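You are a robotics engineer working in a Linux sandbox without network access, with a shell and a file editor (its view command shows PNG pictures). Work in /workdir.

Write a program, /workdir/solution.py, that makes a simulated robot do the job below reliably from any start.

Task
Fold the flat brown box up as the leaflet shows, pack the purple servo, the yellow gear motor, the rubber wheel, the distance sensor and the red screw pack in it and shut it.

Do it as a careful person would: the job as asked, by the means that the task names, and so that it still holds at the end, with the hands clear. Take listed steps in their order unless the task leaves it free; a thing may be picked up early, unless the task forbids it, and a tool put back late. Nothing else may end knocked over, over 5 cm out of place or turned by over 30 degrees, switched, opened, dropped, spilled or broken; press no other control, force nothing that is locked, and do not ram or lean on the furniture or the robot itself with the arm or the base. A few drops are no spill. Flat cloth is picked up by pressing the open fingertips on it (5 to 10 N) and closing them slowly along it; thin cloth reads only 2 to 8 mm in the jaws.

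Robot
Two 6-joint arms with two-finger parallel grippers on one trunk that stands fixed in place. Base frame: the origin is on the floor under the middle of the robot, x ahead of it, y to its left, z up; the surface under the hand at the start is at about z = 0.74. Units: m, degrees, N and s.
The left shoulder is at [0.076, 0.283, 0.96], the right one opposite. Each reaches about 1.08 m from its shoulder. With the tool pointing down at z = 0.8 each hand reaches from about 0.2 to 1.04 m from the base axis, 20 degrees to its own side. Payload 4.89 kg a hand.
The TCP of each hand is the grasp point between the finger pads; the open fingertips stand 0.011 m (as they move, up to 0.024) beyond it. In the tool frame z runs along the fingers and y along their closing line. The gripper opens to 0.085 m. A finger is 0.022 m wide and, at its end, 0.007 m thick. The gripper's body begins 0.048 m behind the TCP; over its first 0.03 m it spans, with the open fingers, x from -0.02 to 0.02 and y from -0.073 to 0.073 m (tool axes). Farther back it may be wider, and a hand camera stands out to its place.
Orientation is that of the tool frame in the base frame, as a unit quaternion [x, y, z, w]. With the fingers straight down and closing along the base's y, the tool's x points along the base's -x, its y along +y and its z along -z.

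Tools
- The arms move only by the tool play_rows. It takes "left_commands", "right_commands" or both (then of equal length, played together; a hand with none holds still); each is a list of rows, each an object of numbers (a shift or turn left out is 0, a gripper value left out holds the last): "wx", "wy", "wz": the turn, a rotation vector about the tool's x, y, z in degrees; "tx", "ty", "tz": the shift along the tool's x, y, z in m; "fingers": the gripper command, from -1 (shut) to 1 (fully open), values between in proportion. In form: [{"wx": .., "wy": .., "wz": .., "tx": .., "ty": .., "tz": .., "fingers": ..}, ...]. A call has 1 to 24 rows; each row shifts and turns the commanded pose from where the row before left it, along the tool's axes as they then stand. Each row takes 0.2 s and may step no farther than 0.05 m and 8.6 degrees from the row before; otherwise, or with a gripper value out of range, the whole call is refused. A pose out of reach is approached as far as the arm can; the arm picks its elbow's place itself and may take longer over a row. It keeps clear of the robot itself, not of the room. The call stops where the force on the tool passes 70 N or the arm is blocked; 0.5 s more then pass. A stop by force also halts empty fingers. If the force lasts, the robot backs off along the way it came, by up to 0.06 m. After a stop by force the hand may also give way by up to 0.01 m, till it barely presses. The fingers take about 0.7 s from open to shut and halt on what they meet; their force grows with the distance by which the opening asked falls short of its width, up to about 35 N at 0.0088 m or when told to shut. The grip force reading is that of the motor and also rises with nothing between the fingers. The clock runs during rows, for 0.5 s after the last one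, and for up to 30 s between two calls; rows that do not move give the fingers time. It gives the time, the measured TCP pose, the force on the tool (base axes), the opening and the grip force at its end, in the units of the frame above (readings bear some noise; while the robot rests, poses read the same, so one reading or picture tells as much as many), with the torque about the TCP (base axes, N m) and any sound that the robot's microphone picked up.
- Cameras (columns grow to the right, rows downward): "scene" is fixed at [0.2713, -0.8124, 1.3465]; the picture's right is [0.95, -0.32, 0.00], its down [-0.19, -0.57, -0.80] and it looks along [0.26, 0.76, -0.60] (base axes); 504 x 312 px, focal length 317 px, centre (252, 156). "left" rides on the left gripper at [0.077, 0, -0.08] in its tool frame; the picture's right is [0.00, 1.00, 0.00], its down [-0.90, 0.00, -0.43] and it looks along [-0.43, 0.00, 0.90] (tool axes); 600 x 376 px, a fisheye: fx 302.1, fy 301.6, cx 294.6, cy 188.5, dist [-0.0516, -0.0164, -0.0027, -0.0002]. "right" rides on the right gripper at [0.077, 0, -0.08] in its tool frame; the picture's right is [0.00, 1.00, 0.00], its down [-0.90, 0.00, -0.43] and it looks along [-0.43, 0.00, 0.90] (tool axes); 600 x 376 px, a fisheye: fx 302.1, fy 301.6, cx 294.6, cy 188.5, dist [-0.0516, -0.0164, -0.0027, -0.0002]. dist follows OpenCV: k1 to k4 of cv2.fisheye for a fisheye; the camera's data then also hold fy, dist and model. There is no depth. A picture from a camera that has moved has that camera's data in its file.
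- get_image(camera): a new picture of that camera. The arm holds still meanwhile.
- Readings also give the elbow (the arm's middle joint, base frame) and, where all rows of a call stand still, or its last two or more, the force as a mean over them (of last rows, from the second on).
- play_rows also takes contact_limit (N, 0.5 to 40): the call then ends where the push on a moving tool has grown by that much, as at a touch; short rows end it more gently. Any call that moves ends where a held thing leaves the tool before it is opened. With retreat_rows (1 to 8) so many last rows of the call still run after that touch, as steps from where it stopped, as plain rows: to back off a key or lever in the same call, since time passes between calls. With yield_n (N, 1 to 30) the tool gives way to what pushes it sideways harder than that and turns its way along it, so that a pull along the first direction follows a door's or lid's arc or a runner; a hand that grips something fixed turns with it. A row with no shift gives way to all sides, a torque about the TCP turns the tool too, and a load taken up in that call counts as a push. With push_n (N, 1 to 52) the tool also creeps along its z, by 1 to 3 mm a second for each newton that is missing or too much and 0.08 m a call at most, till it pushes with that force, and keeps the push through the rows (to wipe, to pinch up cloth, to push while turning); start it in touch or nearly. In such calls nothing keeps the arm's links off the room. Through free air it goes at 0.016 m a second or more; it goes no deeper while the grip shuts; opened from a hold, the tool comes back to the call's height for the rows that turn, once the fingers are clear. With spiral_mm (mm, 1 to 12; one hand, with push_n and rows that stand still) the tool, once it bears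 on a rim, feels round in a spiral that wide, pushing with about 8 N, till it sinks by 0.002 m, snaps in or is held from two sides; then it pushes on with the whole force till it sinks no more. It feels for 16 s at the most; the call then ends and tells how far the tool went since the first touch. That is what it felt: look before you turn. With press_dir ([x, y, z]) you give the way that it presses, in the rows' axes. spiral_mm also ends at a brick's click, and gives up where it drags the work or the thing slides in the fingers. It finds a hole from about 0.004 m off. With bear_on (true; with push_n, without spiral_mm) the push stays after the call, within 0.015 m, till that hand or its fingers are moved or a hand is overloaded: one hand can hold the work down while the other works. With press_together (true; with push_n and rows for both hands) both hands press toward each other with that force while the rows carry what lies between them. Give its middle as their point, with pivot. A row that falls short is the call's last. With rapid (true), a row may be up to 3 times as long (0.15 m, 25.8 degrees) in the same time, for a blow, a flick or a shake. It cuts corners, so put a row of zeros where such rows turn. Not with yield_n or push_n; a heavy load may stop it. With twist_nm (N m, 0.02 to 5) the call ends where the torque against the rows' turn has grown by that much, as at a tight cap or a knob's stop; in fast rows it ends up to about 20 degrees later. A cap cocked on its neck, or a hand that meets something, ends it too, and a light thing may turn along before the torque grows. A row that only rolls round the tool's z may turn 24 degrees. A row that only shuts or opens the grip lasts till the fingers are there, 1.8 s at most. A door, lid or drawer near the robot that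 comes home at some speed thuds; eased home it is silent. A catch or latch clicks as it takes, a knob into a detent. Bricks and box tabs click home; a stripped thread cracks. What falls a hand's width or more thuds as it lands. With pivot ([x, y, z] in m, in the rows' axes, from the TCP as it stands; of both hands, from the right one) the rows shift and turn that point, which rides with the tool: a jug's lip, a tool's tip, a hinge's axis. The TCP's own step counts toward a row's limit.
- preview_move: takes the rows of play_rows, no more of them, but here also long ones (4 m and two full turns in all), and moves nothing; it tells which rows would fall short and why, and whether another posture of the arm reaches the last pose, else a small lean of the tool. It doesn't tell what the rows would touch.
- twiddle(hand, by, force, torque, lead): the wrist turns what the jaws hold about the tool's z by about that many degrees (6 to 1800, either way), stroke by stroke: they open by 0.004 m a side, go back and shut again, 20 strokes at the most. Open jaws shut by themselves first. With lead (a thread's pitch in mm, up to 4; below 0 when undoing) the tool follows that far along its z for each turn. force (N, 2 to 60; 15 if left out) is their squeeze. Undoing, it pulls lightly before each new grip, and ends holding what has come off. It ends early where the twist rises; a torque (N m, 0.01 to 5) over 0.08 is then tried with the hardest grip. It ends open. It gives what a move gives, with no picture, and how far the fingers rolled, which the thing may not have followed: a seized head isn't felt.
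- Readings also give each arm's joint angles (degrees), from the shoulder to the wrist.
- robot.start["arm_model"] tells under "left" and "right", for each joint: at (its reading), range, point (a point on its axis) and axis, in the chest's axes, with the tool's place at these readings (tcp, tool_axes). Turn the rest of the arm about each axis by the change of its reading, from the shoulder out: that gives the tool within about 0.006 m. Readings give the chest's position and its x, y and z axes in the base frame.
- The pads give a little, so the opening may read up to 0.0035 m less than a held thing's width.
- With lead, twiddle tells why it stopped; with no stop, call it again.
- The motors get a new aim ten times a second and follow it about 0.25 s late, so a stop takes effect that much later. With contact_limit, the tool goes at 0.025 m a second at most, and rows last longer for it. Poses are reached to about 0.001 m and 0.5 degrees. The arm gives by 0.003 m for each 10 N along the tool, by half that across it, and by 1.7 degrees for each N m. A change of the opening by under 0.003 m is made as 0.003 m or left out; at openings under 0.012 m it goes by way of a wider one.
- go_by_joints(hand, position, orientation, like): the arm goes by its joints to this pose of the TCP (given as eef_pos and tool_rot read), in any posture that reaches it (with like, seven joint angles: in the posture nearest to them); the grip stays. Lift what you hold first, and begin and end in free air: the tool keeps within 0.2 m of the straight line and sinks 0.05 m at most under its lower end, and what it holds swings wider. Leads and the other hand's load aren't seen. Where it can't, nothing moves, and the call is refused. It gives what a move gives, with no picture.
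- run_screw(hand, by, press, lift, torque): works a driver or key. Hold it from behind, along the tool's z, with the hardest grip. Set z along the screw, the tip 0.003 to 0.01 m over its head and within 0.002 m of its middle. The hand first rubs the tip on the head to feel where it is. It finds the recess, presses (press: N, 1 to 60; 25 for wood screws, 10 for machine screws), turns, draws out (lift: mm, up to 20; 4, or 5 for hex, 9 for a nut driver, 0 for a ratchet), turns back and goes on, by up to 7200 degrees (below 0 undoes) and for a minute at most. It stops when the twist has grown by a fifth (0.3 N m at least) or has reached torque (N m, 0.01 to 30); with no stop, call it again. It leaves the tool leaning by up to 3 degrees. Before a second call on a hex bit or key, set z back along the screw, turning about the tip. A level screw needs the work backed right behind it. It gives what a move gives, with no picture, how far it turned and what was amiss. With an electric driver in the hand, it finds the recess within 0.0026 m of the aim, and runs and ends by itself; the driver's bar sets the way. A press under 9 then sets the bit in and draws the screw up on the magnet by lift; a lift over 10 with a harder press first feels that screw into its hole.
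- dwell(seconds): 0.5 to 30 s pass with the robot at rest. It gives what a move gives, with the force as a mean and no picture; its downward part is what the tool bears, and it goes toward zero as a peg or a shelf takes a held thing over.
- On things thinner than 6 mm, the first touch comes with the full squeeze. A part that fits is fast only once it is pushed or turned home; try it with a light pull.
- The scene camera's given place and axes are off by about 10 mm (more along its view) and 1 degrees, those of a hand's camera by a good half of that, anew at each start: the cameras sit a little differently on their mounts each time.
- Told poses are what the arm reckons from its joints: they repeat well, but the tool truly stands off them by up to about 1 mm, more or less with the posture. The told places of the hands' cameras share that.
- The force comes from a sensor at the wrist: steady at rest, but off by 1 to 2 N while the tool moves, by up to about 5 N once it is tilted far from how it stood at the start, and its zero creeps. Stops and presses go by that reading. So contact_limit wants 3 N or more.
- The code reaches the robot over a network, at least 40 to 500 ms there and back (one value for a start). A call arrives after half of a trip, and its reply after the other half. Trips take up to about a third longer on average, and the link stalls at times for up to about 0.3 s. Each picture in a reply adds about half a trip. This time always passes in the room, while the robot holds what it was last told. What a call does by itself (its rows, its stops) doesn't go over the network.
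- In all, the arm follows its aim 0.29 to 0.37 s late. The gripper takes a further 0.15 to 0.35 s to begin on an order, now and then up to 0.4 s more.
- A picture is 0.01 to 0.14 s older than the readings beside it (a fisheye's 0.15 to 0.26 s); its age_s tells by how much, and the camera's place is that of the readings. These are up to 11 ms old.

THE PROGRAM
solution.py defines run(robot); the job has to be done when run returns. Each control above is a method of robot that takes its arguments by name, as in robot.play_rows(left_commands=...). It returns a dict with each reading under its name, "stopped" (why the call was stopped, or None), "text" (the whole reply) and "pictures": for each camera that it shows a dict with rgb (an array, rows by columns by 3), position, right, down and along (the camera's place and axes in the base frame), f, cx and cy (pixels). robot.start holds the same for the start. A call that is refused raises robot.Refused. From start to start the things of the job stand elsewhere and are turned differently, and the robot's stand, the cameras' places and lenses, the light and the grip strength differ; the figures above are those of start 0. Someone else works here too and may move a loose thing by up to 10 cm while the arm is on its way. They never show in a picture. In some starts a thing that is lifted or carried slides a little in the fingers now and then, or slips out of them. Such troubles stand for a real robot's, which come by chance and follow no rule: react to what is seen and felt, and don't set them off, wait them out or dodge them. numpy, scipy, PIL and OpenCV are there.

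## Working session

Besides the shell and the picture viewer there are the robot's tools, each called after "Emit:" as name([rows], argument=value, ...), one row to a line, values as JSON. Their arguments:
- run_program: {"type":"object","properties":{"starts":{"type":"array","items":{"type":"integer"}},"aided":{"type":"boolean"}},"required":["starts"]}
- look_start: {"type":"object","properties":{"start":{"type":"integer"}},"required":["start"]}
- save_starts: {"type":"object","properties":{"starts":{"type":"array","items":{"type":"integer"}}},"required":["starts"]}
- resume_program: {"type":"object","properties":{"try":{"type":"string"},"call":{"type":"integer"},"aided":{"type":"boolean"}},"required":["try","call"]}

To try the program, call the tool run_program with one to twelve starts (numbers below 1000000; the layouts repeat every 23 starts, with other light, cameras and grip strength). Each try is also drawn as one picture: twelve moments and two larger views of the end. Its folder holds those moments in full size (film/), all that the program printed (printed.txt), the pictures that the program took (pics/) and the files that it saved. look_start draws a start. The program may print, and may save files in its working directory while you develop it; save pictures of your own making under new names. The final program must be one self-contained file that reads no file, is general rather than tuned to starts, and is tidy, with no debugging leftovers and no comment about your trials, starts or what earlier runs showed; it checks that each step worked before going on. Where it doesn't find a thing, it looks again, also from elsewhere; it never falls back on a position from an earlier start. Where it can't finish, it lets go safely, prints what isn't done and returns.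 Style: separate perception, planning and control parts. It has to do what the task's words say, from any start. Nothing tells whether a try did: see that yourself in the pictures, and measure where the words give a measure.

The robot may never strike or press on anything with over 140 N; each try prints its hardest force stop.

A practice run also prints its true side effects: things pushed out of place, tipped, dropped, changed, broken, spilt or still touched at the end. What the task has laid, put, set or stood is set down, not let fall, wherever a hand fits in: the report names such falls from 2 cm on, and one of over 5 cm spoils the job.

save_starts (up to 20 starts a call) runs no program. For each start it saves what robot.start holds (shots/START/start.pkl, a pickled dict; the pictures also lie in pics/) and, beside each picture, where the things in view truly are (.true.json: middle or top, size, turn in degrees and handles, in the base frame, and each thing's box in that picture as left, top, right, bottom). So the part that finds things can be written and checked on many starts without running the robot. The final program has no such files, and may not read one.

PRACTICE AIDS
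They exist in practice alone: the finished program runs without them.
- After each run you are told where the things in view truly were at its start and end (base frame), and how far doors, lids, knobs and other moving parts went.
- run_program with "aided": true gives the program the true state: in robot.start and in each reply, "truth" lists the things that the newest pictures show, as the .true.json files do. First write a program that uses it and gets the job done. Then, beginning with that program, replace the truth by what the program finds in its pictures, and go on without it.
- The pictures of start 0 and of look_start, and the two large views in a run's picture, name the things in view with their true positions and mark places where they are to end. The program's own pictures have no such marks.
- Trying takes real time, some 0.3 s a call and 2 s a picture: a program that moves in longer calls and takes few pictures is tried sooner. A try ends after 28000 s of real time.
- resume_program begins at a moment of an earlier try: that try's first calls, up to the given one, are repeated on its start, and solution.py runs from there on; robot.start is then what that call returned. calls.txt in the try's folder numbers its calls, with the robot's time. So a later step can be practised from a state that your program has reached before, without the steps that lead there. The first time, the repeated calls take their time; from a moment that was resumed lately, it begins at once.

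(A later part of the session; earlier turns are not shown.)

```bash
cd /workdir/dev; cat src/s4_strokes.py
```

```text
# ----------------------------------------------------- planning: the strokes

HOVER = 130.0       # fingertip height between strokes
CARRY = 100.0       # fingertip height with a part in the jaws; it may slide and hang lower
PRELOAD = 6.5       # how far inside an edge the fingertip aims to lift it
OPENING = 60.0      # the jaws' opening before they take a part
BITE = 5.0          # fingertip height when it takes a part

# A stroke is one way to do something: legs of poses in the box frame, and a cost.
Stroke = namedtuple("Stroke", "cost legs gap")
# A task offers strokes for one hand and aids for the other. The stroke touches some panels and sweeps them
# through some angles. The aid must lie within a few centimetres of it along "across". The outcome gives
# the least and the usual angle that each crease keeps.
Task = namedtuple("Task", "strokes aids touched sweep across outcome")

FLOOR_SPOTS = list(itertools.product((-50, -25, 0, 25, 50), (-50, -25, 0, 30, 55)))
LID_SPOTS = list(itertools.product((-50, -25, 0, 25, 50), (-170, -200, -230, -260)))

# The outer pad's edge (b, z), the opening and the lean, as the jaws roll the inner wall over into its slots.
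STRADDLE = [(150, 36, 85, 55), (125, 30, 85, 55), (105, 38, 85, 55), (88.5, 40, 85, 55), (88.5, 40, 58, 50),
            (88.5, 40, 53, 37), (88.5, 40, 48, 24), (88.5, 36, 44, 14), (88.5, 28, 44, 5), (88.5, 11, 44, 0),
            (88.5, 11, 26, 0), (88.5, 11, 13, 0)]
# The creases that the locked front wall holds square.
LOCKED = [name for name in PANELS if name.endswith(("side", "front ear")) or name in family("front wall")]


def variants(legs, face, side, offsets, swings=(0, 20, -20), gap=0.0):
    """The same stroke elsewhere along the crease, with the hand turned about or swung in its leading face."""
    corner = NAIL if face is X else PAD
    strokes = []
    for (rank, offset), swing, flip in itertools.product(enumerate(offsets), swings, (0, 180)):
        twist = turn(face, swing) @ turn(Z, flip)
        moved = [[Pose(p + offset * side - corner * abs(sin(swing)) * R[:, 2], R @ twist) for p, R in leg]
                 for leg in legs]
        strokes.append(Stroke(0.3 * rank + abs(swing) / 20 + flip / 900, moved, gap))
    return strokes


def holds(spots):
    """Ways to pin the card to the table with the shut fingers."""
    stances = [(0.5, attitude(camera)) for camera in range(0, 360, 90)]
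    stances += [(abs(lean - 22) / 20 + flip / 600, attitude(toward + flip, lean, toward))
                for lean in (15, 25, 35) for toward in range(0, 360, 45) for flip in (0, 180)]
    return [Stroke(cost + math.hypot(a, 0) / 500, [[Pose(np.array([a, b, 14.0]), R)]], 0.0)
            for a, b in spots for cost, R in stances]


def edge_lift(name, reach, rise, clear):
    """Legs that set the fingertip down beside a panel's free edge and lift that edge, pressed against it."""
    panel = PANELS[name]
    root, out, R = np.array([*panel.hinge, 0.0]), heading(panel.out), attitude(panel.out)
    entry = [Pose(root + (reach + PAD + 7 + clear) * out + 7 * Z, R), Pose(root + (reach + PAD + 7) * out + 2.5 * Z, R)]
    arc = []
    for t in np.linspace(0, rise, 6):
        radius = reach - np.interp(t, (25, 50), (PRELOAD, PRELOAD / 2))
        height = radius * sin(t) - 2.5 * (t > 0)
        arc.append(Pose(root + (PAD + radius * cos(t) + CARD / 2 * sin(t)) * out + height * Z, R))
    return entry, arc


def crease_task(name, reach, lever, over, outcome, offsets=(0, 25, -25), clear=0.0):
    """Lifts a panel and folds it past its place, as the card springs back."""
    panel = PANELS[name]
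    root, out, R = np.array([*panel.hinge, 0.0]), heading(panel.out), attitude(panel.out)
    entry, arc = edge_lift(name, reach, 50, clear)

    def on_face(t):
        return root + (PAD + lever * cos(t) + CARD / 2 * sin(t)) * out + (lever * sin(t) + CARD / 2 * (1 - cos(t))) * Z

    heights = np.linspace(arc[-1].p[2], on_face(90)[2], 6)[1:-1]
    fold = [root + (PAD + (reach - CARD) * cos(t) + CARD / 2 * sin(t)) * out + z * Z
            for t, z in zip((58, 66, 74, 82), heights)]
    fold += [on_face(t) for t in np.linspace(90, over, 8)]
    back = [on_face(t) + 2 * Z for t in np.linspace(over, 90, 5)]
    back.append(on_face(90) + (10 + max(reach * cos(outcome[0]), clear)) * out + 5 * Z)
    legs = [entry, arc, [Pose(p, R) for p in fold], [Pose(p, R) for p in back]]
    side = heading(panel.out + 90)
    return Task(variants(legs, X, side, offsets), holds(LID_SPOTS if panel.parent == "lid" else FLOOR_SPOTS),
                family(name), [{name: t} for t in (90, (90 + over) / 2, over)], side, {name: outcome})


def ear_task(name, box, over, outcome):
    """Sweeps an ear round its crease; the fingertip pushes low, so as not to bend the side wall back."""
    sa, sb = np.sign(PANELS[name].hinge)
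    root = np.array([sa * (86.5 + 18 * cos(box.angles[PANELS[name].parent])), sb * 83.3, 19.0])
    away = azimuth((-0.6 * sa, 0.8 * sb))
    paths = [[root + np.interp(t, (-60, 30), (58, 42)) * np.array([-sa * sin(t - 21.6), sb * cos(t - 21.6), 0])
              for t in turns] for turns in (np.linspace(box.angles[name] - 25, over, 18),
                                            np.linspace(over, outcome[1] - 3, 8))]
    strokes, corner = [], box.blocks([name, PANELS[name].parent])
    for (lean, aside), camera in itertools.product(((18, 0), (18, 30), (18, -30), (8, 0), (18, 60), (18, -60)),
                                                   range(0, 360, 45)):
        R = attitude(away + camera, lean, away + aside)
        sweep, back = ([Pose(p + 6 * R[:, 2], R) for p in path] for path in paths)
        cost = (18 - lean * cos(aside)) / 10 * (1 + abs(sin(camera))) + abs(sin(camera)) / 2
        room = (distance_to(corner, hand_body(*box.frame.pose(sweep[0]), 0)) - HAND_SPHERES[:, 3]).min()
        strokes.append(Stroke(cost if room > 4 else np.inf, [sweep[:1], sweep[1:], back[1:]], 0.0))
    return Task(strokes, holds(FLOOR_SPOTS), [name], [{name: 90}, {name: over}], None, {name: outcome})


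def curl_task(lean):
    """Lifts the far end of the front panels a little and pushes it back, so that they buckle at the wall's top.

    A finger that leans over the edge does so even where the wall has risen already.
    """
    entry, arc = edge_lift("front wall", 109.5, 30, 0)
    R = attitude(90, lean, 270)
    paths = [(178, 47), (162, 51), (150, 54), (140, 54), (129, 50), (109, 44), (93, 41)], [(159, 40), (184, 60)]
    push, back = ([Pose(np.array([0, b + PAD * cos(lean), z + PAD * sin(lean)]), R) for b, z in path] for path in paths)
    return Task(variants([entry, arc, push, back], X, X, (0, 12, -12)), holds(FLOOR_SPOTS), family("front wall"),
                [{"front wall": 30, "wall top": 130}], X, {"front wall": (-5, 7), "wall top": (45, 69)})


def lock_task():
    """Takes the front wall and the inner wall between the jaws and closes them on each other."""
    poses = []
    for b, z, gap, lean in STRADDLE:
        R = attitude(180, lean, 90)
        poses.append(Pose(np.array([0, b, z]) + gap / 2 * np.array([0, -cos(lean), sin(lean)])
                          + shortening(gap) * R[:, 2], R))
    return Task(variants([poses[:1], poses[1:]], Y, X, (0,), (0, 15, -15), STRADDLE[0][2]), holds(FLOOR_SPOTS),
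                family("front wall") + [name for name in PANELS if "front ear" in name],
                [{"front wall": 90, "wall top": t} for t in (60, 90, 135)], X,
                {**dict.fromkeys(LOCKED, (0, 90)), "front wall": (80, 90)})


def behind_lid(wall, lid, radius, lean):
    """The back of the fingers against the outside of the lid, or of the back wall where the radius is negative."""
    slope = wall + lid
    normal = np.array([0, sin(slope), cos(slope)])
    crease = np.array([0, -86.5 - 53.2 * cos(wall), CARD / 2 + 53.2 * sin(wall)])
    touch = crease + radius * np.array([0, -cos(slope), sin(slope)]) - CARD / 2 * normal
    front, up = np.array([0, cos(lean), sin(lean)]), np.array([0, -sin(lean), cos(lean)])
    corner = max((NAIL * front, KNUCKLE * front + 6.5 * up, -NAIL * front), key=lambda v: v @ normal)
    return Pose(touch - corner, attitude(180, lean, 270))


def over_crease(lean, height):
    """The back of the fingers rolling over the top edge of the upright back wall."""
    front, up = np.array([0, cos(lean), sin(lean)]), np.array([0, -sin(lean), cos(lean)])
    return Pose(np.array([0, -89.9, 54.7]) - KNUCKLE * front - height * up, attitude(180, lean, 270))


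def from_behind(points, lean):
    return [Pose(np.array([0, b, z], float), attitude(180, lean, 270)) for b, z in points]


def lid_task():
    """Raises the lid by its flap, so that it stays ajar for a finger."""
    arc = [(-144.7 - 181 * cos(t), 181 * sin(t) - 3) for t in np.linspace(6.5, 70, 9)]
    legs = [from_behind(points, 42) for points in ([(-365, 17)], arc, arc[-2:-5:-1] + [(-350, 110)])]
    return Task(variants(legs, Y, X, (0, 25, -25)), holds(FLOOR_SPOTS), family("back wall"),
                [{"back wall": 25, "lid": 60}], None, {"lid": (9, 16)})


def back_wall_task():
    """Scoops the lid up, slides down to its root and pushes the back wall upright."""
    scoop = from_behind([(-292, 25)] + [(-139.7 - 154 * cos(t), 154 * sin(t)) for t in np.linspace(12, 45, 5)], 50)
    slide = [behind_lid(*state, 50) for state in ((8, 50, 145), (8, 63, 140), (8, 63, 60), (10, 62, 20))]
    push = [behind_lid(wall, lid, 8, 45) for wall, lid in ((15, 58), (28, 52), (42, 46), (58, 42), (74, 39), (90, 37))]
    legs = [from_behind([(-350, 25)], 50), scoop + slide + push, push[-2:1:-1] + from_behind([(-235, 45)], 45)]
    return Task(variants(legs, Y, X, (0, 25, -25)), holds(FLOOR_SPOTS), family("back wall"),
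                [{"back wall": 90, "lid": 40}], None, {"back wall": (28, 40), "lid": (15, 33)})


def shut_task():
    """One hand brings the back wall and the lid over; the other stops the box, then tucks the flap in."""
    wall = [behind_lid(angle, 0, -13, lean) for angle, lean in ((28, 50), (45, 42), (60, 35), (75, 25), (88, 10))]
    roll = [over_crease(*state) for state in ((0, 20), (-10, 20), (-20, 20), (-30, 20), (-34, 10), (-36, 0))]
    lid = [behind_lid(80, 75, radius, lean) for radius, lean in ((25, -25), (45, -5), (65, 10))]
    lower = [[behind_lid(90, angle, 59, 10)] for angle in (72, 84, 93)]
    legs = [from_behind([(-235, 30)], 50), from_behind([(-160, 16)], 50) + wall + roll + lid, *lower]

    def in_front(points, lean):
        return [Pose(np.array([0, b, z], float), attitude(90, lean, 90)) for b, z in points]

    aids = [in_front([(120, 45)], 45), in_front([(97, 36)], 45),
            in_front([(140, 40), (150, 84)], 45) + in_front([(135, 84)], 8),
            in_front([(102.5, 81.5), (97.5, 73.5), (91, 66.5), (82, 62)], 8), in_front([(80, 64)], 30),
            in_front([(110, 75), (150, 100)], 30)]
    return Task(variants(legs, Y, X, (0, 20, -20)), variants(aids, X, X, (0, 20, -20)), list(PANELS), [], X,
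                {"back wall": (84, 90), "lid": (86, 90)})


def drags(wall, angle, shift):
    """Ways to pinch a standing wall and take the box along by a shift (a, b, turn)."""
    panel = PANELS[wall]
    out = heading(panel.out)
    overhang = 28 * cos(angle) / sin(angle) - CARD * (wall == "front wall")
    pinch = Pose(np.array([*panel.hinge, 28.0]) + overhang * out, attitude(panel.out + 90, 90 - angle, panel.out))
    strokes = variants([[pinch]], Y, heading(panel.out + 90), (0,), gap=40.0)
    steps = [(s * np.array([*shift[:2], 0]), turn(Z, s * shift[2])) for s in np.linspace(0, 1, 7)[1:]]
    return [Stroke(cost, [[entry], [Pose(by + R @ entry.p, R @ entry.R) for by, R in steps]], gap)
            for cost, ((entry,),), gap in strokes]


def overviews():
    """Sets of high poses from which the hand cameras see the table; the later ones are for a second look."""
    def high(x, y, camera):
        return Pose(np.array([x, y, TABLE + 330.0]), attitude(camera))

    return [[{"left": high(420, 200, 180), "right": high(420, -400, 180)},
             {"left": high(560, 120, 170), "right": high(560, -260, 190)}],
            [{"left": high(700, 250, 150), "right": high(720, -250, 180)},
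             {"left": high(450, 300, 90), "right": high(620, -450, 230)}],
            [{"left": high(480, 100, 0), "right": high(480, -450, 290)}]]


def grasps(name):
    """Ways to take a part across its width, in the part's own frame."""
    part = PARTS[name]
    return [stroke for angle in range(0, 180, part.period) for stroke in
            variants([[Pose(np.array([part.grip, 0, BITE - shortening(part.width)]), attitude(angle))]], Y, X, (0,),
                     (0, 15, -15, 30, -30, 40, -40), OPENING)]


def slides(name, shift):
    """Ways to set the shut fingers' edge on a part and draw it along the table, in the part's own frame."""
    top, strokes = np.array([PARTS[name].grip, 0, PARTS[name].size[2]]), []
    for lean, toward, flip in itertools.product((10, 30, 45), range(0, 360, 30), (0, 180)):
        p, R = top - PAD * (cos(lean) * heading(toward) - sin(lean) * Z), attitude(toward + flip, lean, toward)
        strokes.append(Stroke(lean / 20, [[Pose(p, R)], [Pose(p + shift, R)]], 0.0))
    return strokes


def presses():
    """Ways to press the front of the lid down level with the walls."""
    return [stroke for camera in (90, 180) for stroke in
            variants([[Pose(np.array([0, 50, 56.0]), attitude(camera))]], X, X, (0,))]
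```

```bash
cd /workdir/runs/077_start336; ls pics | grep png | tr '\n' ' '; ls film; cat /workdir/dev/m_all.py; cat /workdir/dev/mk2.sh; cat /workdir/dev/lg; cat /workdir/dev/trace.py
```

```text
000_left.png 000_right.png 000_scene.png 006_scene.png 009_left.png 010_right.png 014_left.png 015_right.png 019_left.png 023_left.png 027_left.png 031_right.png 034_right.png 037_right.png 039_scene.png 040_left.png 041_right.png 047_scene.png 048_left.png 049_right.png 071_scene.png 072_left.png 073_right.png 077_scene.png 078_left.png 079_right.png 099_scene.png 100_left.png 101_right.png 105_scene.png 106_left.png 107_right.png 121_scene.png 122_left.png 123_right.png 126_scene.png 127_left.png 128_right.png 142_scene.png 143_left.png 144_right.png 147_scene.png 148_left.png 149_right.png 162_scene.png 163_left.png 164_right.png 167_scene.png 168_left.png 169_right.png 182_scene.png 183_left.png 184_right.png 187_scene.png 188_left.png 189_right.png 206_scene.png 207_left.png 208_right.png 211_scene.png 212_left.png 213_right.png 247_scene.png 250_left.png 251_right.png 254_left.png 255_right.png 260_scene.png 261_left.png 262_right.png 296_scene.png 300_left.png 301_right.png 304_left.png 305_right.png 309_scene.png 310_left.png 311_right.png 345_scene.png 348_left.png 349_right.png 352_left.png 353_right.png 00_0s.png
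01_35s.png
02_72s.png
03_113s.png
04_157s.png
05_200s.png
06_256s.png
07_327s.png
08_419s.png
09_491s.png
10_549s.png
11_608s.png
def run(robot): traced(robot, lambda job, R: job.run())
# usage: mk2.sh main.py   (dev build with recorder)
cd /workdir/dev; touch src/s3_perception.py; cat src/s1*.py src/s2*.py src/s3*.py src/s4*.py src/s5*.py src/s6*.py src/s7*.py model0.py stub.py trace.py $2 $1 > ../solution.py; python3 -m py_compile ../solution.py
#!/bin/sh
awk -v a=$2 -v b=$3 -v w=${4:-64} '{n=$1; sub("#","",n); if ((n+0>=a && n+0<=b)) print substr($0,1,w)}' /workdir/runs/$1*/log.txt
# dev: recording and logging
import pickle, time, traceback
LOUD = False
np.set_printoptions(suppress=True, linewidth=200, precision=1)
def f0(v): return ','.join(f'{u:.0f}' for u in v)
def f1(v): return ','.join(f'{u:.1f}' for u in v)
def ab(n): return ''.join(w[0] for w in n.split())
class Recorder:
    def __init__(s, robot): s.r = robot; s.start = {'arm_model': ARM_MODEL, **robot.start}; s.Refused = robot.Refused; s.n = 0; s.log = []; s.label = ''; s.states = {}; s.T = {}; s.t = 0; s.job = None
    def play_rows(s, **kw):
        s.n += 1; r = s.r.play_rows(**kw); s.t = r['t']
        h = 'left' if 'left_commands' in kw else 'right'; b = s.job.scene.box
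        F = b.frame if b else Frame(0, 0, 0); x = [l[:260] for l in r['text'].split('\n') if not l.startswith(('t:', 'left', 'right', 'chest', 'stops so', 'truth'))]
        line = f"  {s.n} {h[0]} {len(kw[h + '_commands'])}r{'P' if 'push_n' in kw else ''} {f1(F.local(tip_pose(r, h).p))} F {f0(np.array(r[h + '_force']) @ F.R)} g{r[h + '_finger_gap'] * 1000:.1f} {' '.join(x)}"
        s.lines.append(line)
        if r["stopped"] and "changed by as" not in r["stopped"] and "held thing left" not in r["stopped"]: print(line[:50], r["stopped"][18:90])
        return r
    def get_image(s, camera):
        s.n += 1; r = s.r.get_image(camera=camera); [t.update(seen=s.n) for t in r.get('truth', [])]; s.T.update({t['name']: t for t in r.get('truth', [])})
        s.log.append(dict(n=s.n, camera=camera, label=s.label, poses={h: tuple(s.job.hands.pose(h)) for h in HANDS}, gaps={h: s.job.hands.gap(h) for h in HANDS}, reply={**r, 'pictures': {c: {k: v for k, v in p.items() if k != 'rgb'} for c, p in r['pictures'].items()}}))
        return r
    def note(s, text, loud=True):
        s.lines.append(text)
        if loud: print(text)
def wrap_method(cls, name, after):
    old = getattr(cls, name)
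    def new(self, *a, **k):
        r = old(self, *a, **k); after(self, r, *a, **k); return r
    setattr(cls, name, new)
def instrument(R):
    def plan(job, r, task, shunned=None):
        R.label = ab(list(task.outcome)[-1]); h, st, aid = r; e = aid.legs[0][0]
        R.note(f" plan {R.label} {h[0]} at {f0(st.legs[0][0].p)} z{f1(st.legs[0][0].R[:, 2])} aid {f0(e.p[:2])} z{f1(e.R[:, 2])}", False)
    wrap_method(Job, 'plan', plan)
    def check(job, ok, task, slack):
        b = job.scene.box; A = truth_angles(R.T); R.states[R.n] = snapshot(job)
        R.note(f"#{R.n} {R.t:.0f}s {'' if ok else 'BAD '}" + ' '.join(f"{ab(n)}={b.angles[n]:.0f}" + (f"/{A[n]:.0f}" if n in A else '') for n in (['front wall', 'wall top', 'inner wall'] if 'wall top' in task.outcome else task.outcome)) + berr(job, R), LOUD or not ok)
    wrap_method(Job, 'check', check)
    def survey(job, r):
        s = job.scene; R.states[R.n] = snapshot(job); t = R.T.get('box leaflet')
        R.note(f"#{R.n} {R.t:.0f}s @{f0(s.box.frame.origin[:2])},{wrap(s.box.frame.angle):.0f}{berr(job, R)} leaf " + (f0(s.obstacles[0].centre - (leaflet_block(truth_part(t)).centre if t else 0)) if s.obstacles else 'NONE') + ('' if t else ' notruth') + ' ' + ' '.join(n.split()[-1][:3] + ' ' + ('NONE' if n not in s.parts else f0(perr(n, s.parts[n], R.T[n])) if n in R.T else '') for n in PARTS))
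    wrap_method(Job, 'survey', survey)
    wrap_method(Eyes, 'find_all', lambda e, ok, v: ok or R.note(f'#{R.n} not all: box {bool(e.scene.box)} leaf {len(e.scene.obstacles)} parts {len(e.scene.parts)}'))
    def find_box(e, d, v):
        F = truth_frame(R.T); bad = F and F.apart(e.scene.box.frame, 150) > 5
        R.note(f'#{R.n} box moved {d:.0f}{berr(R.job, R)}', d > 12 or bool(bad))
    wrap_method(Eyes, 'find_box', find_box)
    def watch_part(e, ok, n, h, like):
        E = perr(n, e.scene.parts[n], R.T[n]) if ok and n in R.T else [0]
        R.note(f'#{R.n} see {n} ' + (f1(E) if ok else 'NONE'), not ok or np.abs(E).max() > 5)
    wrap_method(Eyes, 'watch_part', watch_part)
    wrap_method(Job, 'drag', lambda job, r, hand, st, shift: R.note(f"#{R.n} drag {hand} {f0(shift)}"))
    def place(job, r, name, hand, grasp, slot):
        F = truth_frame(R.T) or job.scene.box.frame; t = R.T.get(name); R.states[R.n] = snapshot(job)
        R.note(f"#{R.n} {R.t:.0f}s {name.split()[-1]} {hand[0]} " + (f"off {f0(F.local(np.array(t['centre']) * 1000)[:2] - slot[:2])} z{t['foot_top_z'][0] * 1000 - TABLE:.0f} yaw {wrap(t['yaw'] - F.angle - slot[2]):.0f} tilt {t['tilt']}" if t else f0(F.local(job.scene.parts[name].origin)[:2] - slot[:2])), LOUD)
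    wrap_method(Job, 'place', place)
    wrap_method(Hands, 'lever', lambda H, sl, *a: sl and R.note(f'#{R.n} slip'))
    old = Trouble.__init__
    Trouble.__init__ = lambda s, *a: (old(s, *a), R.note(f"#{R.n} TROUBLE {a[0]}"))[0]
def traced(robot, main):
    R = Recorder(robot); R.lines = []; instrument(R); R.job = job = Job(R); t0 = time.time()
    try: main(job, R)
    except Exception: print(traceback.format_exc()[-900:])
    finally:
        print(f'calls {R.n} sim {R.t:.0f}s real {time.time() - t0:.0f}s cpu {time.process_time():.0f}s')
        open('log.txt', 'w').write('\n'.join(R.lines)); pickle.dump(R.log, open('rec.pkl', 'wb')); pickle.dump(R.states, open('states.pkl', 'wb'))
def snapshot(job):
    s = job.scene; fr = lambda F: (*F.origin[:2], F.angle, F.origin[2] - TABLE)
    return dict(frame=fr(s.box.frame), angles=dict(s.box.angles), parts={n: fr(F) for n, F in s.parts.items()}, obstacles=[tuple(b) for b in s.obstacles], table=s.table, home=fr(s.home), rig=tuple(job.eyes.rig))
def restore(job, d):
    s = job.scene; s.box = Box(Frame(*d['frame']), d['angles']); s.parts = {n: Frame(*f) for n, f in d['parts'].items()}; s.obstacles = [Block(*b) for b in d['obstacles']]; s.table = d['table']; s.home = Frame(*d.get('home', d['frame'])); job.eyes.rig = Rig(*d['rig'])
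def perr(n, F, t):
    G = truth_part(t); a = wrap(F.angle - G.angle); return [*G.local(F.origin)[:2], 0 if 'wheel' in n else (a + 90) % 180 - 90 if n[0] in 'dr' else a]
def berr(job, R):
    F = truth_frame(R.T); b = job.scene.box
    return f" e{f1([*F.local(b.frame.origin)[:2], wrap(b.frame.angle - F.angle)])}" if F else ''
def show(job, R, h, tag='', keys=None, cam='scene'):
    R.get_image(camera=cam); A = truth_angles(R.T); F = job.scene.box.frame
    print(tag, f1(F.local(job.hands.pose(h).p)), 'F', f0(job.hands.force(h) @ F.R), f"g{job.hands.gap(h):.1f}/{job.hands.reading[h + '_grasp_force']:.0f}N", *[f'{ab(n)}={v:.0f}' for n, v in A.items() if not keys or ab(n) in keys.split()])
_instr = instrument
def instrument(R):
    _instr(R)
    def slide(job, r, name, hand, st):
        t = R.T.get(name); R.note(f"#{R.n} slide {name} {hand} z{f1(st.legs[0][0].R[:, 2])} by {length(st.legs[1][0].p - st.legs[0][0].p):.0f} now " + (f"{f0(np.array(t['centre']) * 1000)} yaw {t['yaw']} tilt {t['tilt']}" if t else ''))
    wrap_method(Job, 'slide', slide)
```

```bash
cd /workdir/dev; cat src/s5_planner.py; cat mont.py
```

```text
# ------------------------------------------- planning: choices and free ways

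COMFORT = 25.0      # clearance beyond which more is of no use
PARK = {"left": Pose(np.array([400.0, 480.0, TABLE + 330]), attitude(180)),
        "right": Pose(np.array([400.0, -560.0, TABLE + 330]), attitude(180))}
EASY = 2.5          # the cost of a task that is not worth improving on
# Shifts of the box (a, b, turn) that are tried where it is cramped.
SHIFTS = list(itertools.product((-50, -25, 0, 25, 50, 80), (-40, 0, 40, 80, 120, 160), (-30, -20, -10, 0, 10, 20)))


def strain(room):
    return np.where(room < 0, np.inf, 8 * np.maximum(1 - room / COMFORT, 0) ** 2)


def stacked(poses):
    return Pose(np.array([pose.p for pose in poses]), np.array([pose.R for pose in poses]))


def samples(stroke):
    """A few poses that stand for a stroke, with two on the way down to it and one above its end."""
    poses = [pose for leg in stroke.legs for pose in leg]
    kept = sorted({*np.linspace(0, len(poses) - 1, min(len(poses), 9)).round().astype(int),
                   *np.cumsum([len(leg) for leg in stroke.legs]) - 1})
    return stacked([raised(poses[0], HOVER), raised(poses[0], HOVER / 2), *(poses[k] for k in kept),
                    raised(poses[-1], HOVER)])


class Planner:
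    """Chooses the strokes that leave the arms most room, and finds the ways between them."""

    def __init__(self, arms, scene):
        self.arms = arms
        self.scene = scene

    def room(self, hand, poses, gap, walls, touching):
        """The arm's spheres and their least clearance at each pose; touching fingers are left out."""
        centres, room = self.arms[hand].body(*poses, gap)
        near = centres[..., -len(HAND_SPHERES):, :]
        table = np.where(FINGERS, 1e3, centres[..., 2] - TABLE - RADIUS).min(-1)
        card = (distance_to(walls, near) - HAND_SPHERES[:, 3] + 1e3 * touching * FINGERS[-len(HAND_SPHERES):]).min(-1)
        leaflet = (distance_to(self.scene.obstacles, centres) - RADIUS).min(-1) - 6
        return centres, np.minimum.reduce([room, 3 * table, 3 * card, leaflet])

    def rate(self, hand, strokes, frame, walls, touching=False, taking=None):
        """The cost of each stroke for a hand, and the arm's spheres along it."""
        p, R = stacked([samples(stroke) for stroke in strokes])
        centres, room = self.room(hand, Pose(frame.point(p), frame.R @ R), strokes[0].gap, walls, touching)
        near = centres[..., -len(HAND_SPHERES):, :]
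        parts = (distance_to(self.scene.part_blocks([taking]), near) - HAND_SPHERES[:, 3]).min((-1, -2))
        crowding = 10 * np.maximum(1 - parts / 8, 0) ** 2
        return np.array([stroke.cost for stroke in strokes]) + strain(room.min(-1)) + crowding, centres

    def rate_alone(self, hand, *arguments):
        """The cost of each stroke for a hand while the other is parked."""
        costs, bodies = self.rate(hand, *arguments)
        parked = self.arms[other(hand)].body(*stacked([PARK[other(hand)]]), MAX_GAP)[0]
        return costs + strain(room_between(np.concatenate(bodies), parked).reshape(len(costs), -1).min(1))

    def single(self, strokes, *arguments):
        """The cost of the best of some strokes that need one hand only, the hand and the stroke."""
        costs = np.array([self.rate_alone(hand, strokes, *arguments) for hand in HANDS])
        hand, k = np.unravel_index(costs.argmin(), costs.shape)
        return costs[hand, k], HANDS[hand], strokes[k]

    def judders(self, hand, strokes, frame):
        """Which strokes slide the fingertip on the table away from a nearby shoulder, where it digs in."""
        start = frame.point([stroke.legs[0][-1].p for stroke in strokes])
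        slide = frame.point([stroke.legs[1][0].p for stroke in strokes]) - start
        centre, _, out, _ = self.arms[hand].wrist_axes(start, -Z)
        near = length((centre - self.arms[hand].base)[:, :2]) < 385
        return (start[:, 2] < TABLE + 6) & near & (dot(unit(slide), out) > cos(70))

    def pair(self, task, box, shunned=None):
        """The cost of the best way to do a task, the working hand, its stroke and the other hand's aid."""
        swept = [block for angles in task.sweep for block in box.folded(angles).blocks(task.touched)]
        untouched = [name for name in PANELS if name not in task.touched]
        spots = np.array([aid.legs[0][0].p for aid in task.aids])
        best = (np.inf, None, None, None)
        for hand in HANDS:
            costs, bodies = self.rate(hand, task.strokes, box.frame, box.blocks(untouched), touching=True)
            costs += 6 * (hand == shunned) + 10 * self.judders(hand, task.strokes, box.frame)
            if costs.min() >= best[0]:
                continue
            aid_costs, aid_bodies = self.rate(other(hand), task.aids, box.frame, box.blocks(), not task.sweep)
            aid_costs += strain(3 * (distance_to(swept, aid_bodies[:, 2]) - RADIUS).min(-1))
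            for k in np.argsort(costs)[:16]:
                total = costs[k] + aid_costs
                if task.across is not None:
                    offset = np.abs((spots - task.strokes[k].legs[0][0].p) @ task.across)
                    total += np.where(offset > 40, np.inf, offset / 60)
                hopeful = np.argsort(total)[:np.sum(total < best[0])]
                for some in np.array_split(hopeful, len(hopeful) // 100 + 1):
                    if some.size and total[some[0]] < best[0]:
                        total[some] += strain(self.apart(bodies[k], aid_bodies[some]))
                        j = some[np.argmin(total[some])]
                        if total[j] < best[0]:
                            best = (total[j], hand, task.strokes[k], task.aids[j])
        return best

    @staticmethod
    def apart(worker, aids):
        """The clearance between a stroke and each aid: while the aid goes down, and while the stroke runs."""
        waiting = room_between(worker[:1], np.concatenate(aids)).reshape(len(aids), -1)
        working = room_between(worker, np.concatenate(aids[:, 2:-1])).min(0).reshape(len(aids), -1)
        return np.minimum(waiting.min(1), working.min(1))

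    def nearness(self, box):
        """How near the box comes to the parts outside it and to the leaflet, up to what is safe."""
        outline = np.concatenate([box.points(name, rim(name)) for name in PANELS])
        loose = self.scene.part_blocks(list(filter(self.scene.is_packed, PARTS)))
        return np.minimum([distance_to(blocks, outline).min() for blocks in (loose, self.scene.obstacles)], (30, 20))

    def shifts(self):
        """Safe shifts of the box to places round its present and its first one, with their costs, cheapest first."""
        box, home = self.scene.box, self.scene.home
        ends = [start.moved(*shift) for start in [box.frame] + [home] * int(home.apart(box.frame, 100) > 30)
                for shift in SHIFTS]
        feet = [(a, b, 0) for a in (-70, 70) for b in (80, -80)] + [(a, -270, 0) for a in (-50, 50)]
        shifts = [(*box.frame.local(end.origin)[:2], wrap(end.angle - box.frame.angle))
                  for end in ends if self.scene.on_table(end.point(feet))]
        least = self.nearness(box) - 1
        for size, shift in sorted((2 + math.hypot(*shift[:2]) / 50 + abs(shift[2]) / 10, shift) for shift in shifts):
            stages = (Box(box.frame.moved(*(s * np.array(shift))), box.angles) for s in (1, 0.75, 0.5, 0.25))
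            if all((self.nearness(stage) >= least).all() for stage in stages):
                yield size, shift

    def relocation(self, cost, cost_at):
        """The hand, stroke and shift that drag the box to where a step costs less, if that is worth it."""
        box, best = self.scene.box, None
        walls = [name for name in ("front wall", "far side", "near side") if box.angles[name] > 65]
        for size, shift in self.shifts() if walls and cost > EASY + 2 else []:
            if size + EASY >= cost:
                break
            there = size + max(cost_at(Box(box.frame.moved(*shift), box.angles)), EASY)
            if there < cost:
                strokes = [stroke for wall in walls for stroke in drags(wall, box.angles[wall], shift)]
                dragging, hand, stroke = self.single(strokes, box.frame, box.blocks(family("lid")))
                if there + dragging < cost:
                    cost, best = there + dragging, (hand, stroke, shift)
        return best

    def close_views(self):
        """For each hand, low poses round the blank that turn its camera different ways."""
        views = []
        for hand, camera in itertools.product(HANDS, (90, 180, 270)):
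            strokes = [Stroke(abs(b - middle) / 50 + abs(a) / 30 + abs(turned) / 15,
                              [[Pose(np.array([a, b, 170.0]), attitude(camera + turned))]], 0.0)
                       for middle in [-80 - 90 * sin(camera)] for a in (-40, 0, 40, 80)
                       for b in range(-250, 101, 50) for turned in (0, 30, -30)]
            costs = self.rate_alone(hand, strokes, self.scene.box.frame, [])
            if costs.min() < np.inf:
                views.append({hand: self.scene.box.frame.pose(strokes[np.argmin(costs)].legs[0][0])})
        return views

    def transfer(self, name, frame, box):
        """The cost of the best way to pack a part, the hand, its grasp, and the part's place in the box frame."""
        strokes, (a, b, angle) = grasps(name), PARTS[name].slot
        walls, best = box.blocks(), (np.inf, None, None, None)
        for hand in HANDS:
            taking = self.rate_alone(hand, strokes, frame, walls, False, name)
            for flip in range(0, 360, min(PARTS[name].period, 180)):
                fitting = [abs((turn(Z, flip) @ stroke.legs[0][0].R[:, 1]) @ Y) > 0.99 for stroke in strokes]
                narrow = [stroke._replace(gap=PARTS[name].width + 8) for stroke in strokes]
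                placing = self.rate_alone(hand, narrow, box.frame.moved(a, b, angle + flip, CARD), walls, True, name)
                total = np.where(fitting, taking + placing, np.inf)
                if total.min() < best[0]:
                    best = (total.min(), hand, strokes[np.argmin(total)], (a, b, angle + flip, CARD))
        return best

    def retrieval(self, name):
        """The hand and the stroke that slide a part away from all other things, to where it can be taken."""
        frame, box, cost, best = self.scene.parts[name], self.scene.box, np.inf, None
        things = box.blocks() + self.scene.part_blocks([name]) + self.scene.obstacles
        body = slab(*(np.linspace(-size / 2, size / 2, 9) for size in PARTS[name].size[:2]), [10])
        for distance, angle in itertools.product((25, 50, 90), range(0, 360, 30)):
            shift = distance * heading(angle)
            there = frame.moved(*shift)
            room = distance_to(things, frame.point(body + np.linspace(0 * shift, shift, 6)[:, None])).min(1)
            if np.all((np.diff(room) > 0) | (room[1:] > 6)) and self.scene.on_table([there.origin]):
                total, hand, stroke = self.single(slides(name, shift), frame, box.blocks(), False, name)
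                if total < cost:
                    total += self.transfer(name, there, box)[0] + 50 / room[-1]
                if total < cost:
                    cost, best = total, (hand, stroke)
        return best

    def route(self, hand, start, end, gap, load, partner):
        """The lowest roomy way over to a pose, and its least clearance; a load reaches so far from the fingertips."""
        walls = self.scene.box.blocks() if self.scene.box else []
        ways = []
        for height in (0, 190, 260, 340):
            first, last = raised(start, TABLE + height), raised(end, TABLE + height)
            across = self.arms[hand].between(first, last)
            upright = [Pose(p, low.R) for low, high in ((start, first), (end, last))
                       for p in np.linspace(low.p, high.p, 5)]
            poses = stacked(upright + across)
            centres, room = self.room(hand, poses, gap, walls, False)
            room = np.minimum.reduce([room, room_between(centres, partner)[:, 0], distance_to(walls, poses.p) - load])
            ways.append((round(room.min() - min(room[0] - 3, 0)), [first, *across, end]))
            if ways[-1][0] >= COMFORT / 2:
                break
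        return max(ways, key=lambda way: way[0])

    def arrange(self, poses, gaps, loads, targets):
        """Moves, hand by hand, to the targets; a hand that is in the other's way goes aside first."""
        orders = []
        for count, first in itertools.product(range(3), HANDS):
            aside = [(hand, PARK[hand]) for hand in (other(first), first)[:count]]
            now, moves, least = dict(poses), [], np.inf
            for hand, target in aside + [(hand, targets[hand]) for hand in (first, other(first)) if hand in targets]:
                partner = self.arms[other(hand)].body(*stacked([now[other(hand)]]), gaps[other(hand)])[0]
                room, way = self.route(hand, now[hand], target, gaps[hand], loads[hand], partner)
                now[hand], least = target, min(least, room)
                moves.append((hand, way))
            if least >= COMFORT / 2:
                return moves
            orders.append((least, moves))
        least, moves = max(orders, key=lambda order: order[0])
        if least < 0:
            raise Trouble("the arms find no free way")
        return moves


import sys
from PIL import Image, ImageDraw
def mont(files, out, cols=3, scale=1.0, rot=False):
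    ims=[Image.open(f).convert('RGB') for f in files]
    if rot: ims=[i.rotate(180) for i in ims]
    ims=[i.resize((int(i.width*scale),int(i.height*scale)),Image.LANCZOS) for i in ims]
    w=max(i.width for i in ims);h=max(i.height for i in ims)
    W=Image.new('RGB',(w*min(cols,len(ims)),h*((len(ims)+cols-1)//cols)))
    for k,i in enumerate(ims):
        W.paste(i,((k%cols)*w,(k//cols)*h)); ImageDraw.Draw(W).text(((k%cols)*w+3,(k//cols)*h+3),files[k].split('/')[-1],fill=(255,255,0))
    W.save(out)
if __name__=='__main__':
    mont(sys.argv[4:], '/tmp/m.png', int(sys.argv[1]), float(sys.argv[2]), sys.argv[3]=='r')
```

```bash
cd /workdir/runs/077_start336/pics; python3 /workdir/dev/mont.py 3 0.9 n 187_scene.png 188_left.png 189_right.png 206_scene.png 207_left.png 208_right.png 211_scene.png 212_left.png 213_right.png 260_scene.png 261_left.png 262_right.png; cd /workdir/dev; sh mk2.sh m_all.py
```

```text
(no output)
```

View /tmp/m.png

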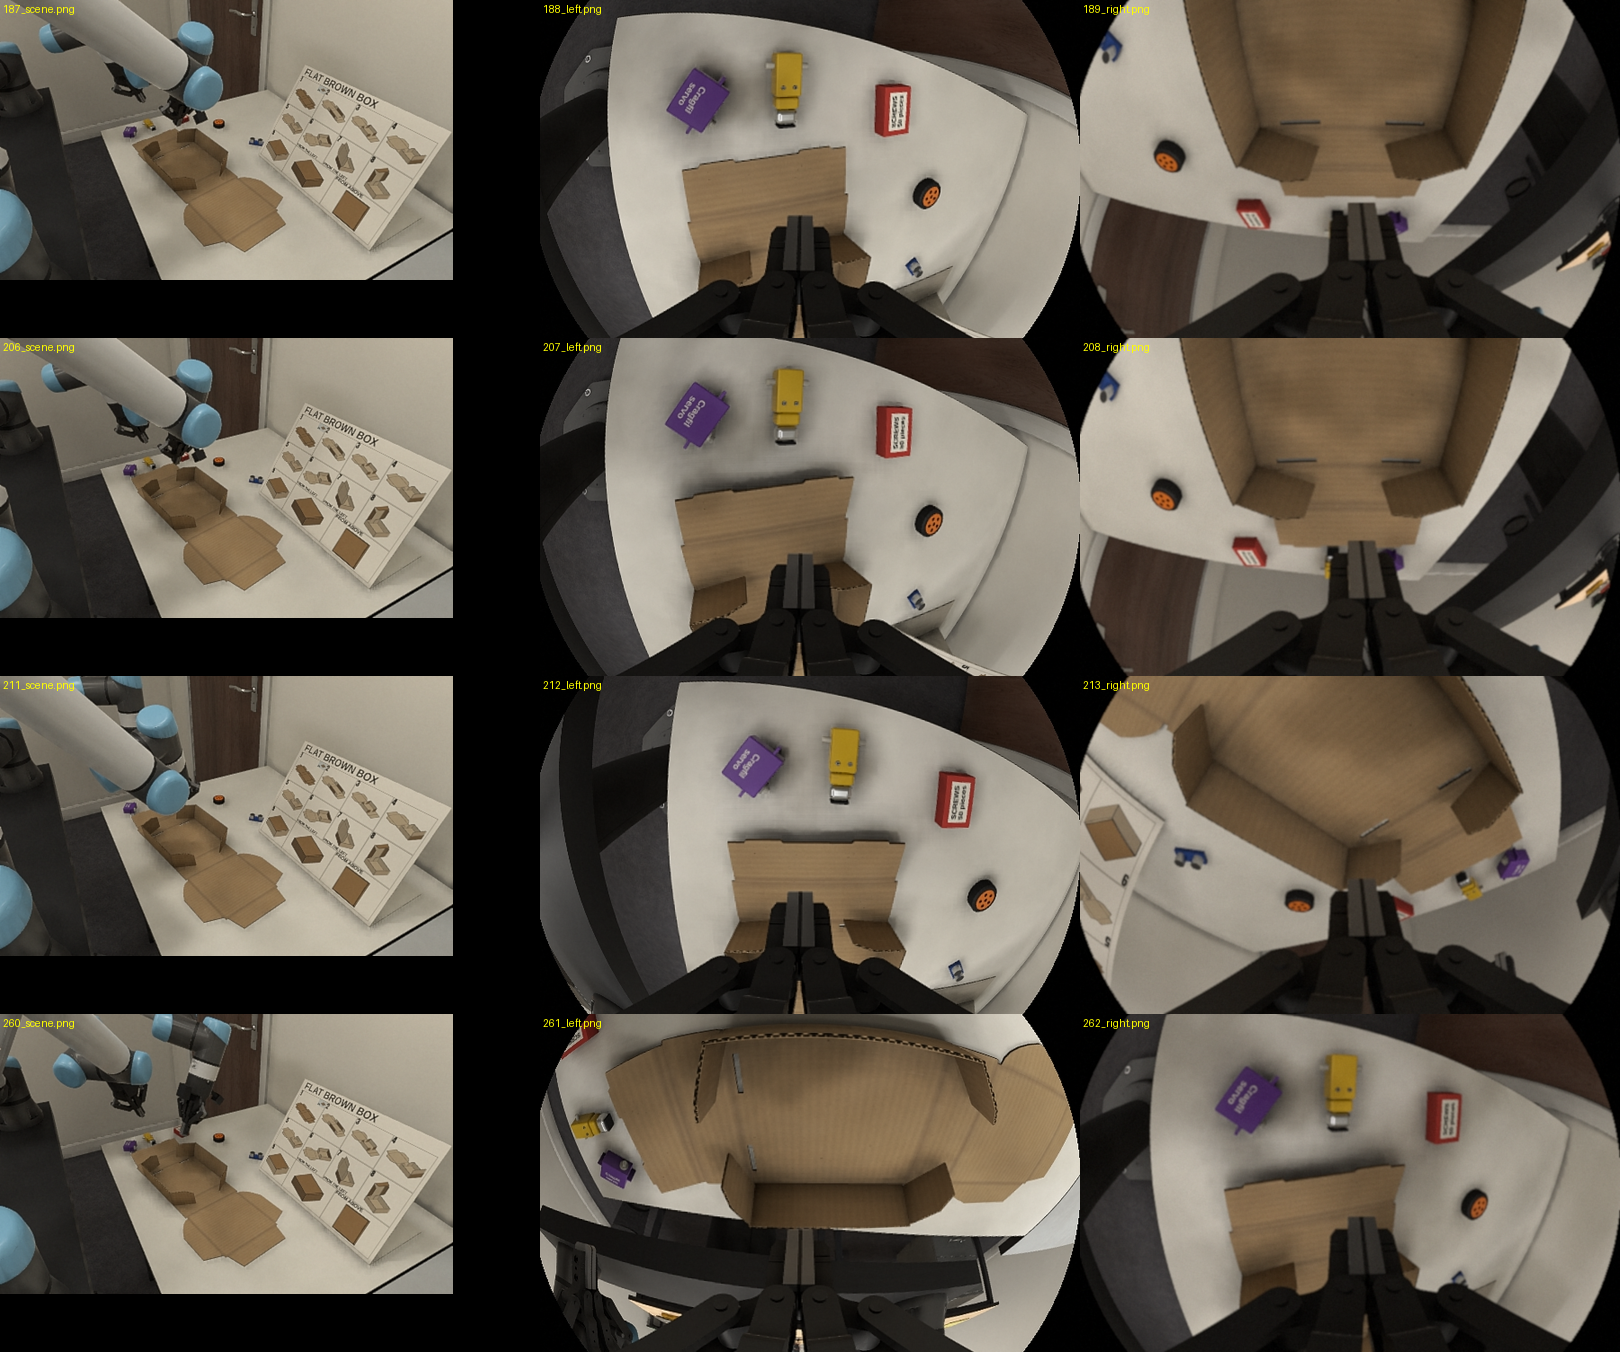

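Emit:
run_program(starts=[336], aided=true)

```text
start 336: the program ran to its end; ended at 628 s after 324 calls; force stops 0; side effects: none; picture: runs/078_start336/film.png
truly, at the start (base frame, m): flat brown box middle [0.484, -0.104, 0.741], turned -171.0 degrees; purple servo middle [0.376, 0.144, 0.75], turned -121.0 degrees; flat brown box inside top [0.484, -0.106, 0.743], turned -171.0 degrees; yellow gear motor middle [0.446, 0.158, 0.749], turned -82.0 degrees; rubber wheel middle [0.663, 0.051, 0.749], turned 17.0 degrees; distance sensor middle [0.721, -0.106, 0.749], turned -45.0 degrees; red screw pack middle [0.563, 0.155, 0.749], turned 103.0 degrees; flat brown box left back ear middle [0.613, -0.197, 0.741], turned to 0.0 degrees (shut 90.0, open 0.0); flat brown box back wall middle [0.502, -0.216, 0.741], turned to -0.0 degrees (shut 90.0, open 0.0); flat brown box left lid wing middle [0.621, -0.309, 0.741], turned to 0.0 degrees (shut 90.0, open 0.0); flat brown box left side middle [0.596, -0.086, 0.741], turned to -0.0 degrees (shut 90.0, open 0.0); flat brown box lid middle [0.519, -0.322, 0.741], turned to 0.0 degrees (shut 90.0, open 0.0); box leaflet middle [0.797, -0.369, 0.873], turned -87.0 degrees; flat brown box right back ear middle [0.39, -0.233, 0.741], turned to 0.0 degrees (shut 90.0, open 0.0); flat brown box right lid wing middle [0.418, -0.342, 0.741], turned to 0.0 degrees (shut 90.0, open 0.0); flat brown box lid flap middle [0.536, -0.424, 0.741], turned to 0.0 degrees (shut 90.0, open 0.0)
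truly, at the end (base frame, m): flat brown box middle [0.467, -0.101, 0.741], turned -169.0 degrees; purple servo middle [0.376, 0.144, 0.75], turned -121.0 degrees; flat brown box inside top [0.468, -0.103, 0.743], turned -169.0 degrees; yellow gear motor middle [0.446, 0.158, 0.749], turned -82.0 degrees; rubber wheel middle [0.663, 0.051, 0.749], turned 17.0 degrees; distance sensor middle [0.721, -0.106, 0.749], turned -45.0 degrees; red screw pack middle [0.563, 0.155, 0.749], turned 103.0 degrees; flat brown box lid flap middle [0.527, -0.42, 0.742], turned to 0.0 degrees (shut 90.0, open 0.0); flat brown box right lid wing middle [0.408, -0.341, 0.742], turned to 0.0 degrees (shut 90.0, open 0.0); flat brown box lid middle [0.508, -0.319, 0.741], turned to -0.0 degrees (shut 90.0, open 0.0)
truly, parts that move: flat brown box left back ear turns from 90 (shut) to 0 (open) degrees: 0 at the start, -39.6 to 107.2 on the way, 53.6 at the end; flat brown box back wall turns from 90 (shut) to 0 (open) degrees: -0 at the start, -0 to 0.3 on the way, -0 at the end; flat brown box left lid wing turns from 90 (shut) to 0 (open) degrees: 0 at the start, 0 to 0 on the way, 0 at the end; flat brown box left side turns from 90 (shut) to 0 (open) degrees: -0 at the start, -0 to 151.2 on the way, 80 at the end; flat brown box lid turns from 90 (shut) to 0 (open) degrees: 0 at the start, -0.2 to 0 on the way, -0 at the end; flat brown box right back ear turns from 90 (shut) to 0 (open) degrees: 0 at the start, -74.1 to 108.8 on the way, 54.2 at the end; flat brown box right lid wing turns from 90 (shut) to 0 (open) degrees: 0 at the start, 0 to 0 on the way, 0 at the end; flat brown box lid flap turns from 90 (shut) to 0 (open) degrees: 0 at the start, 0 to 0 on the way, 0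 at the end
#35 59s @483,-104,9 e-0.5,-0.5,-0.1 leaf -1,10,0 ser -0,-1,1 mot -0,-0,-0 whe 1,-0,0 sen 1,1,0 pac 0,0,0
#176 slip
#189 344s BAD fw=6/0 wt=10/20 iw=0/2 e-0.7,-1.2,-0.1
#204 slip
#209 slip
#215 slip
#221 slip
#222 TROUBLE the edge slips off the fingertip
#250 slip
#256 slip
#261 slip
#266 slip
#267 TROUBLE the edge slips off the fingertip
#294 slip
#299 slip
#304 slip
#310 slip
#311 TROUBLE the edge slips off the fingertip
#322 TROUBLE the edge slips off the fingertip
Not done, as the edge slips off the fingertip: lock the front wall; fold the wings, the flap and the back wall; pack the purple servo; pack the yellow gear motor; pack the rubber wheel; pack the distance sensor; pack the red screw pack; shut the lid
calls 324 sim 628s real 617s cpu 39s
```

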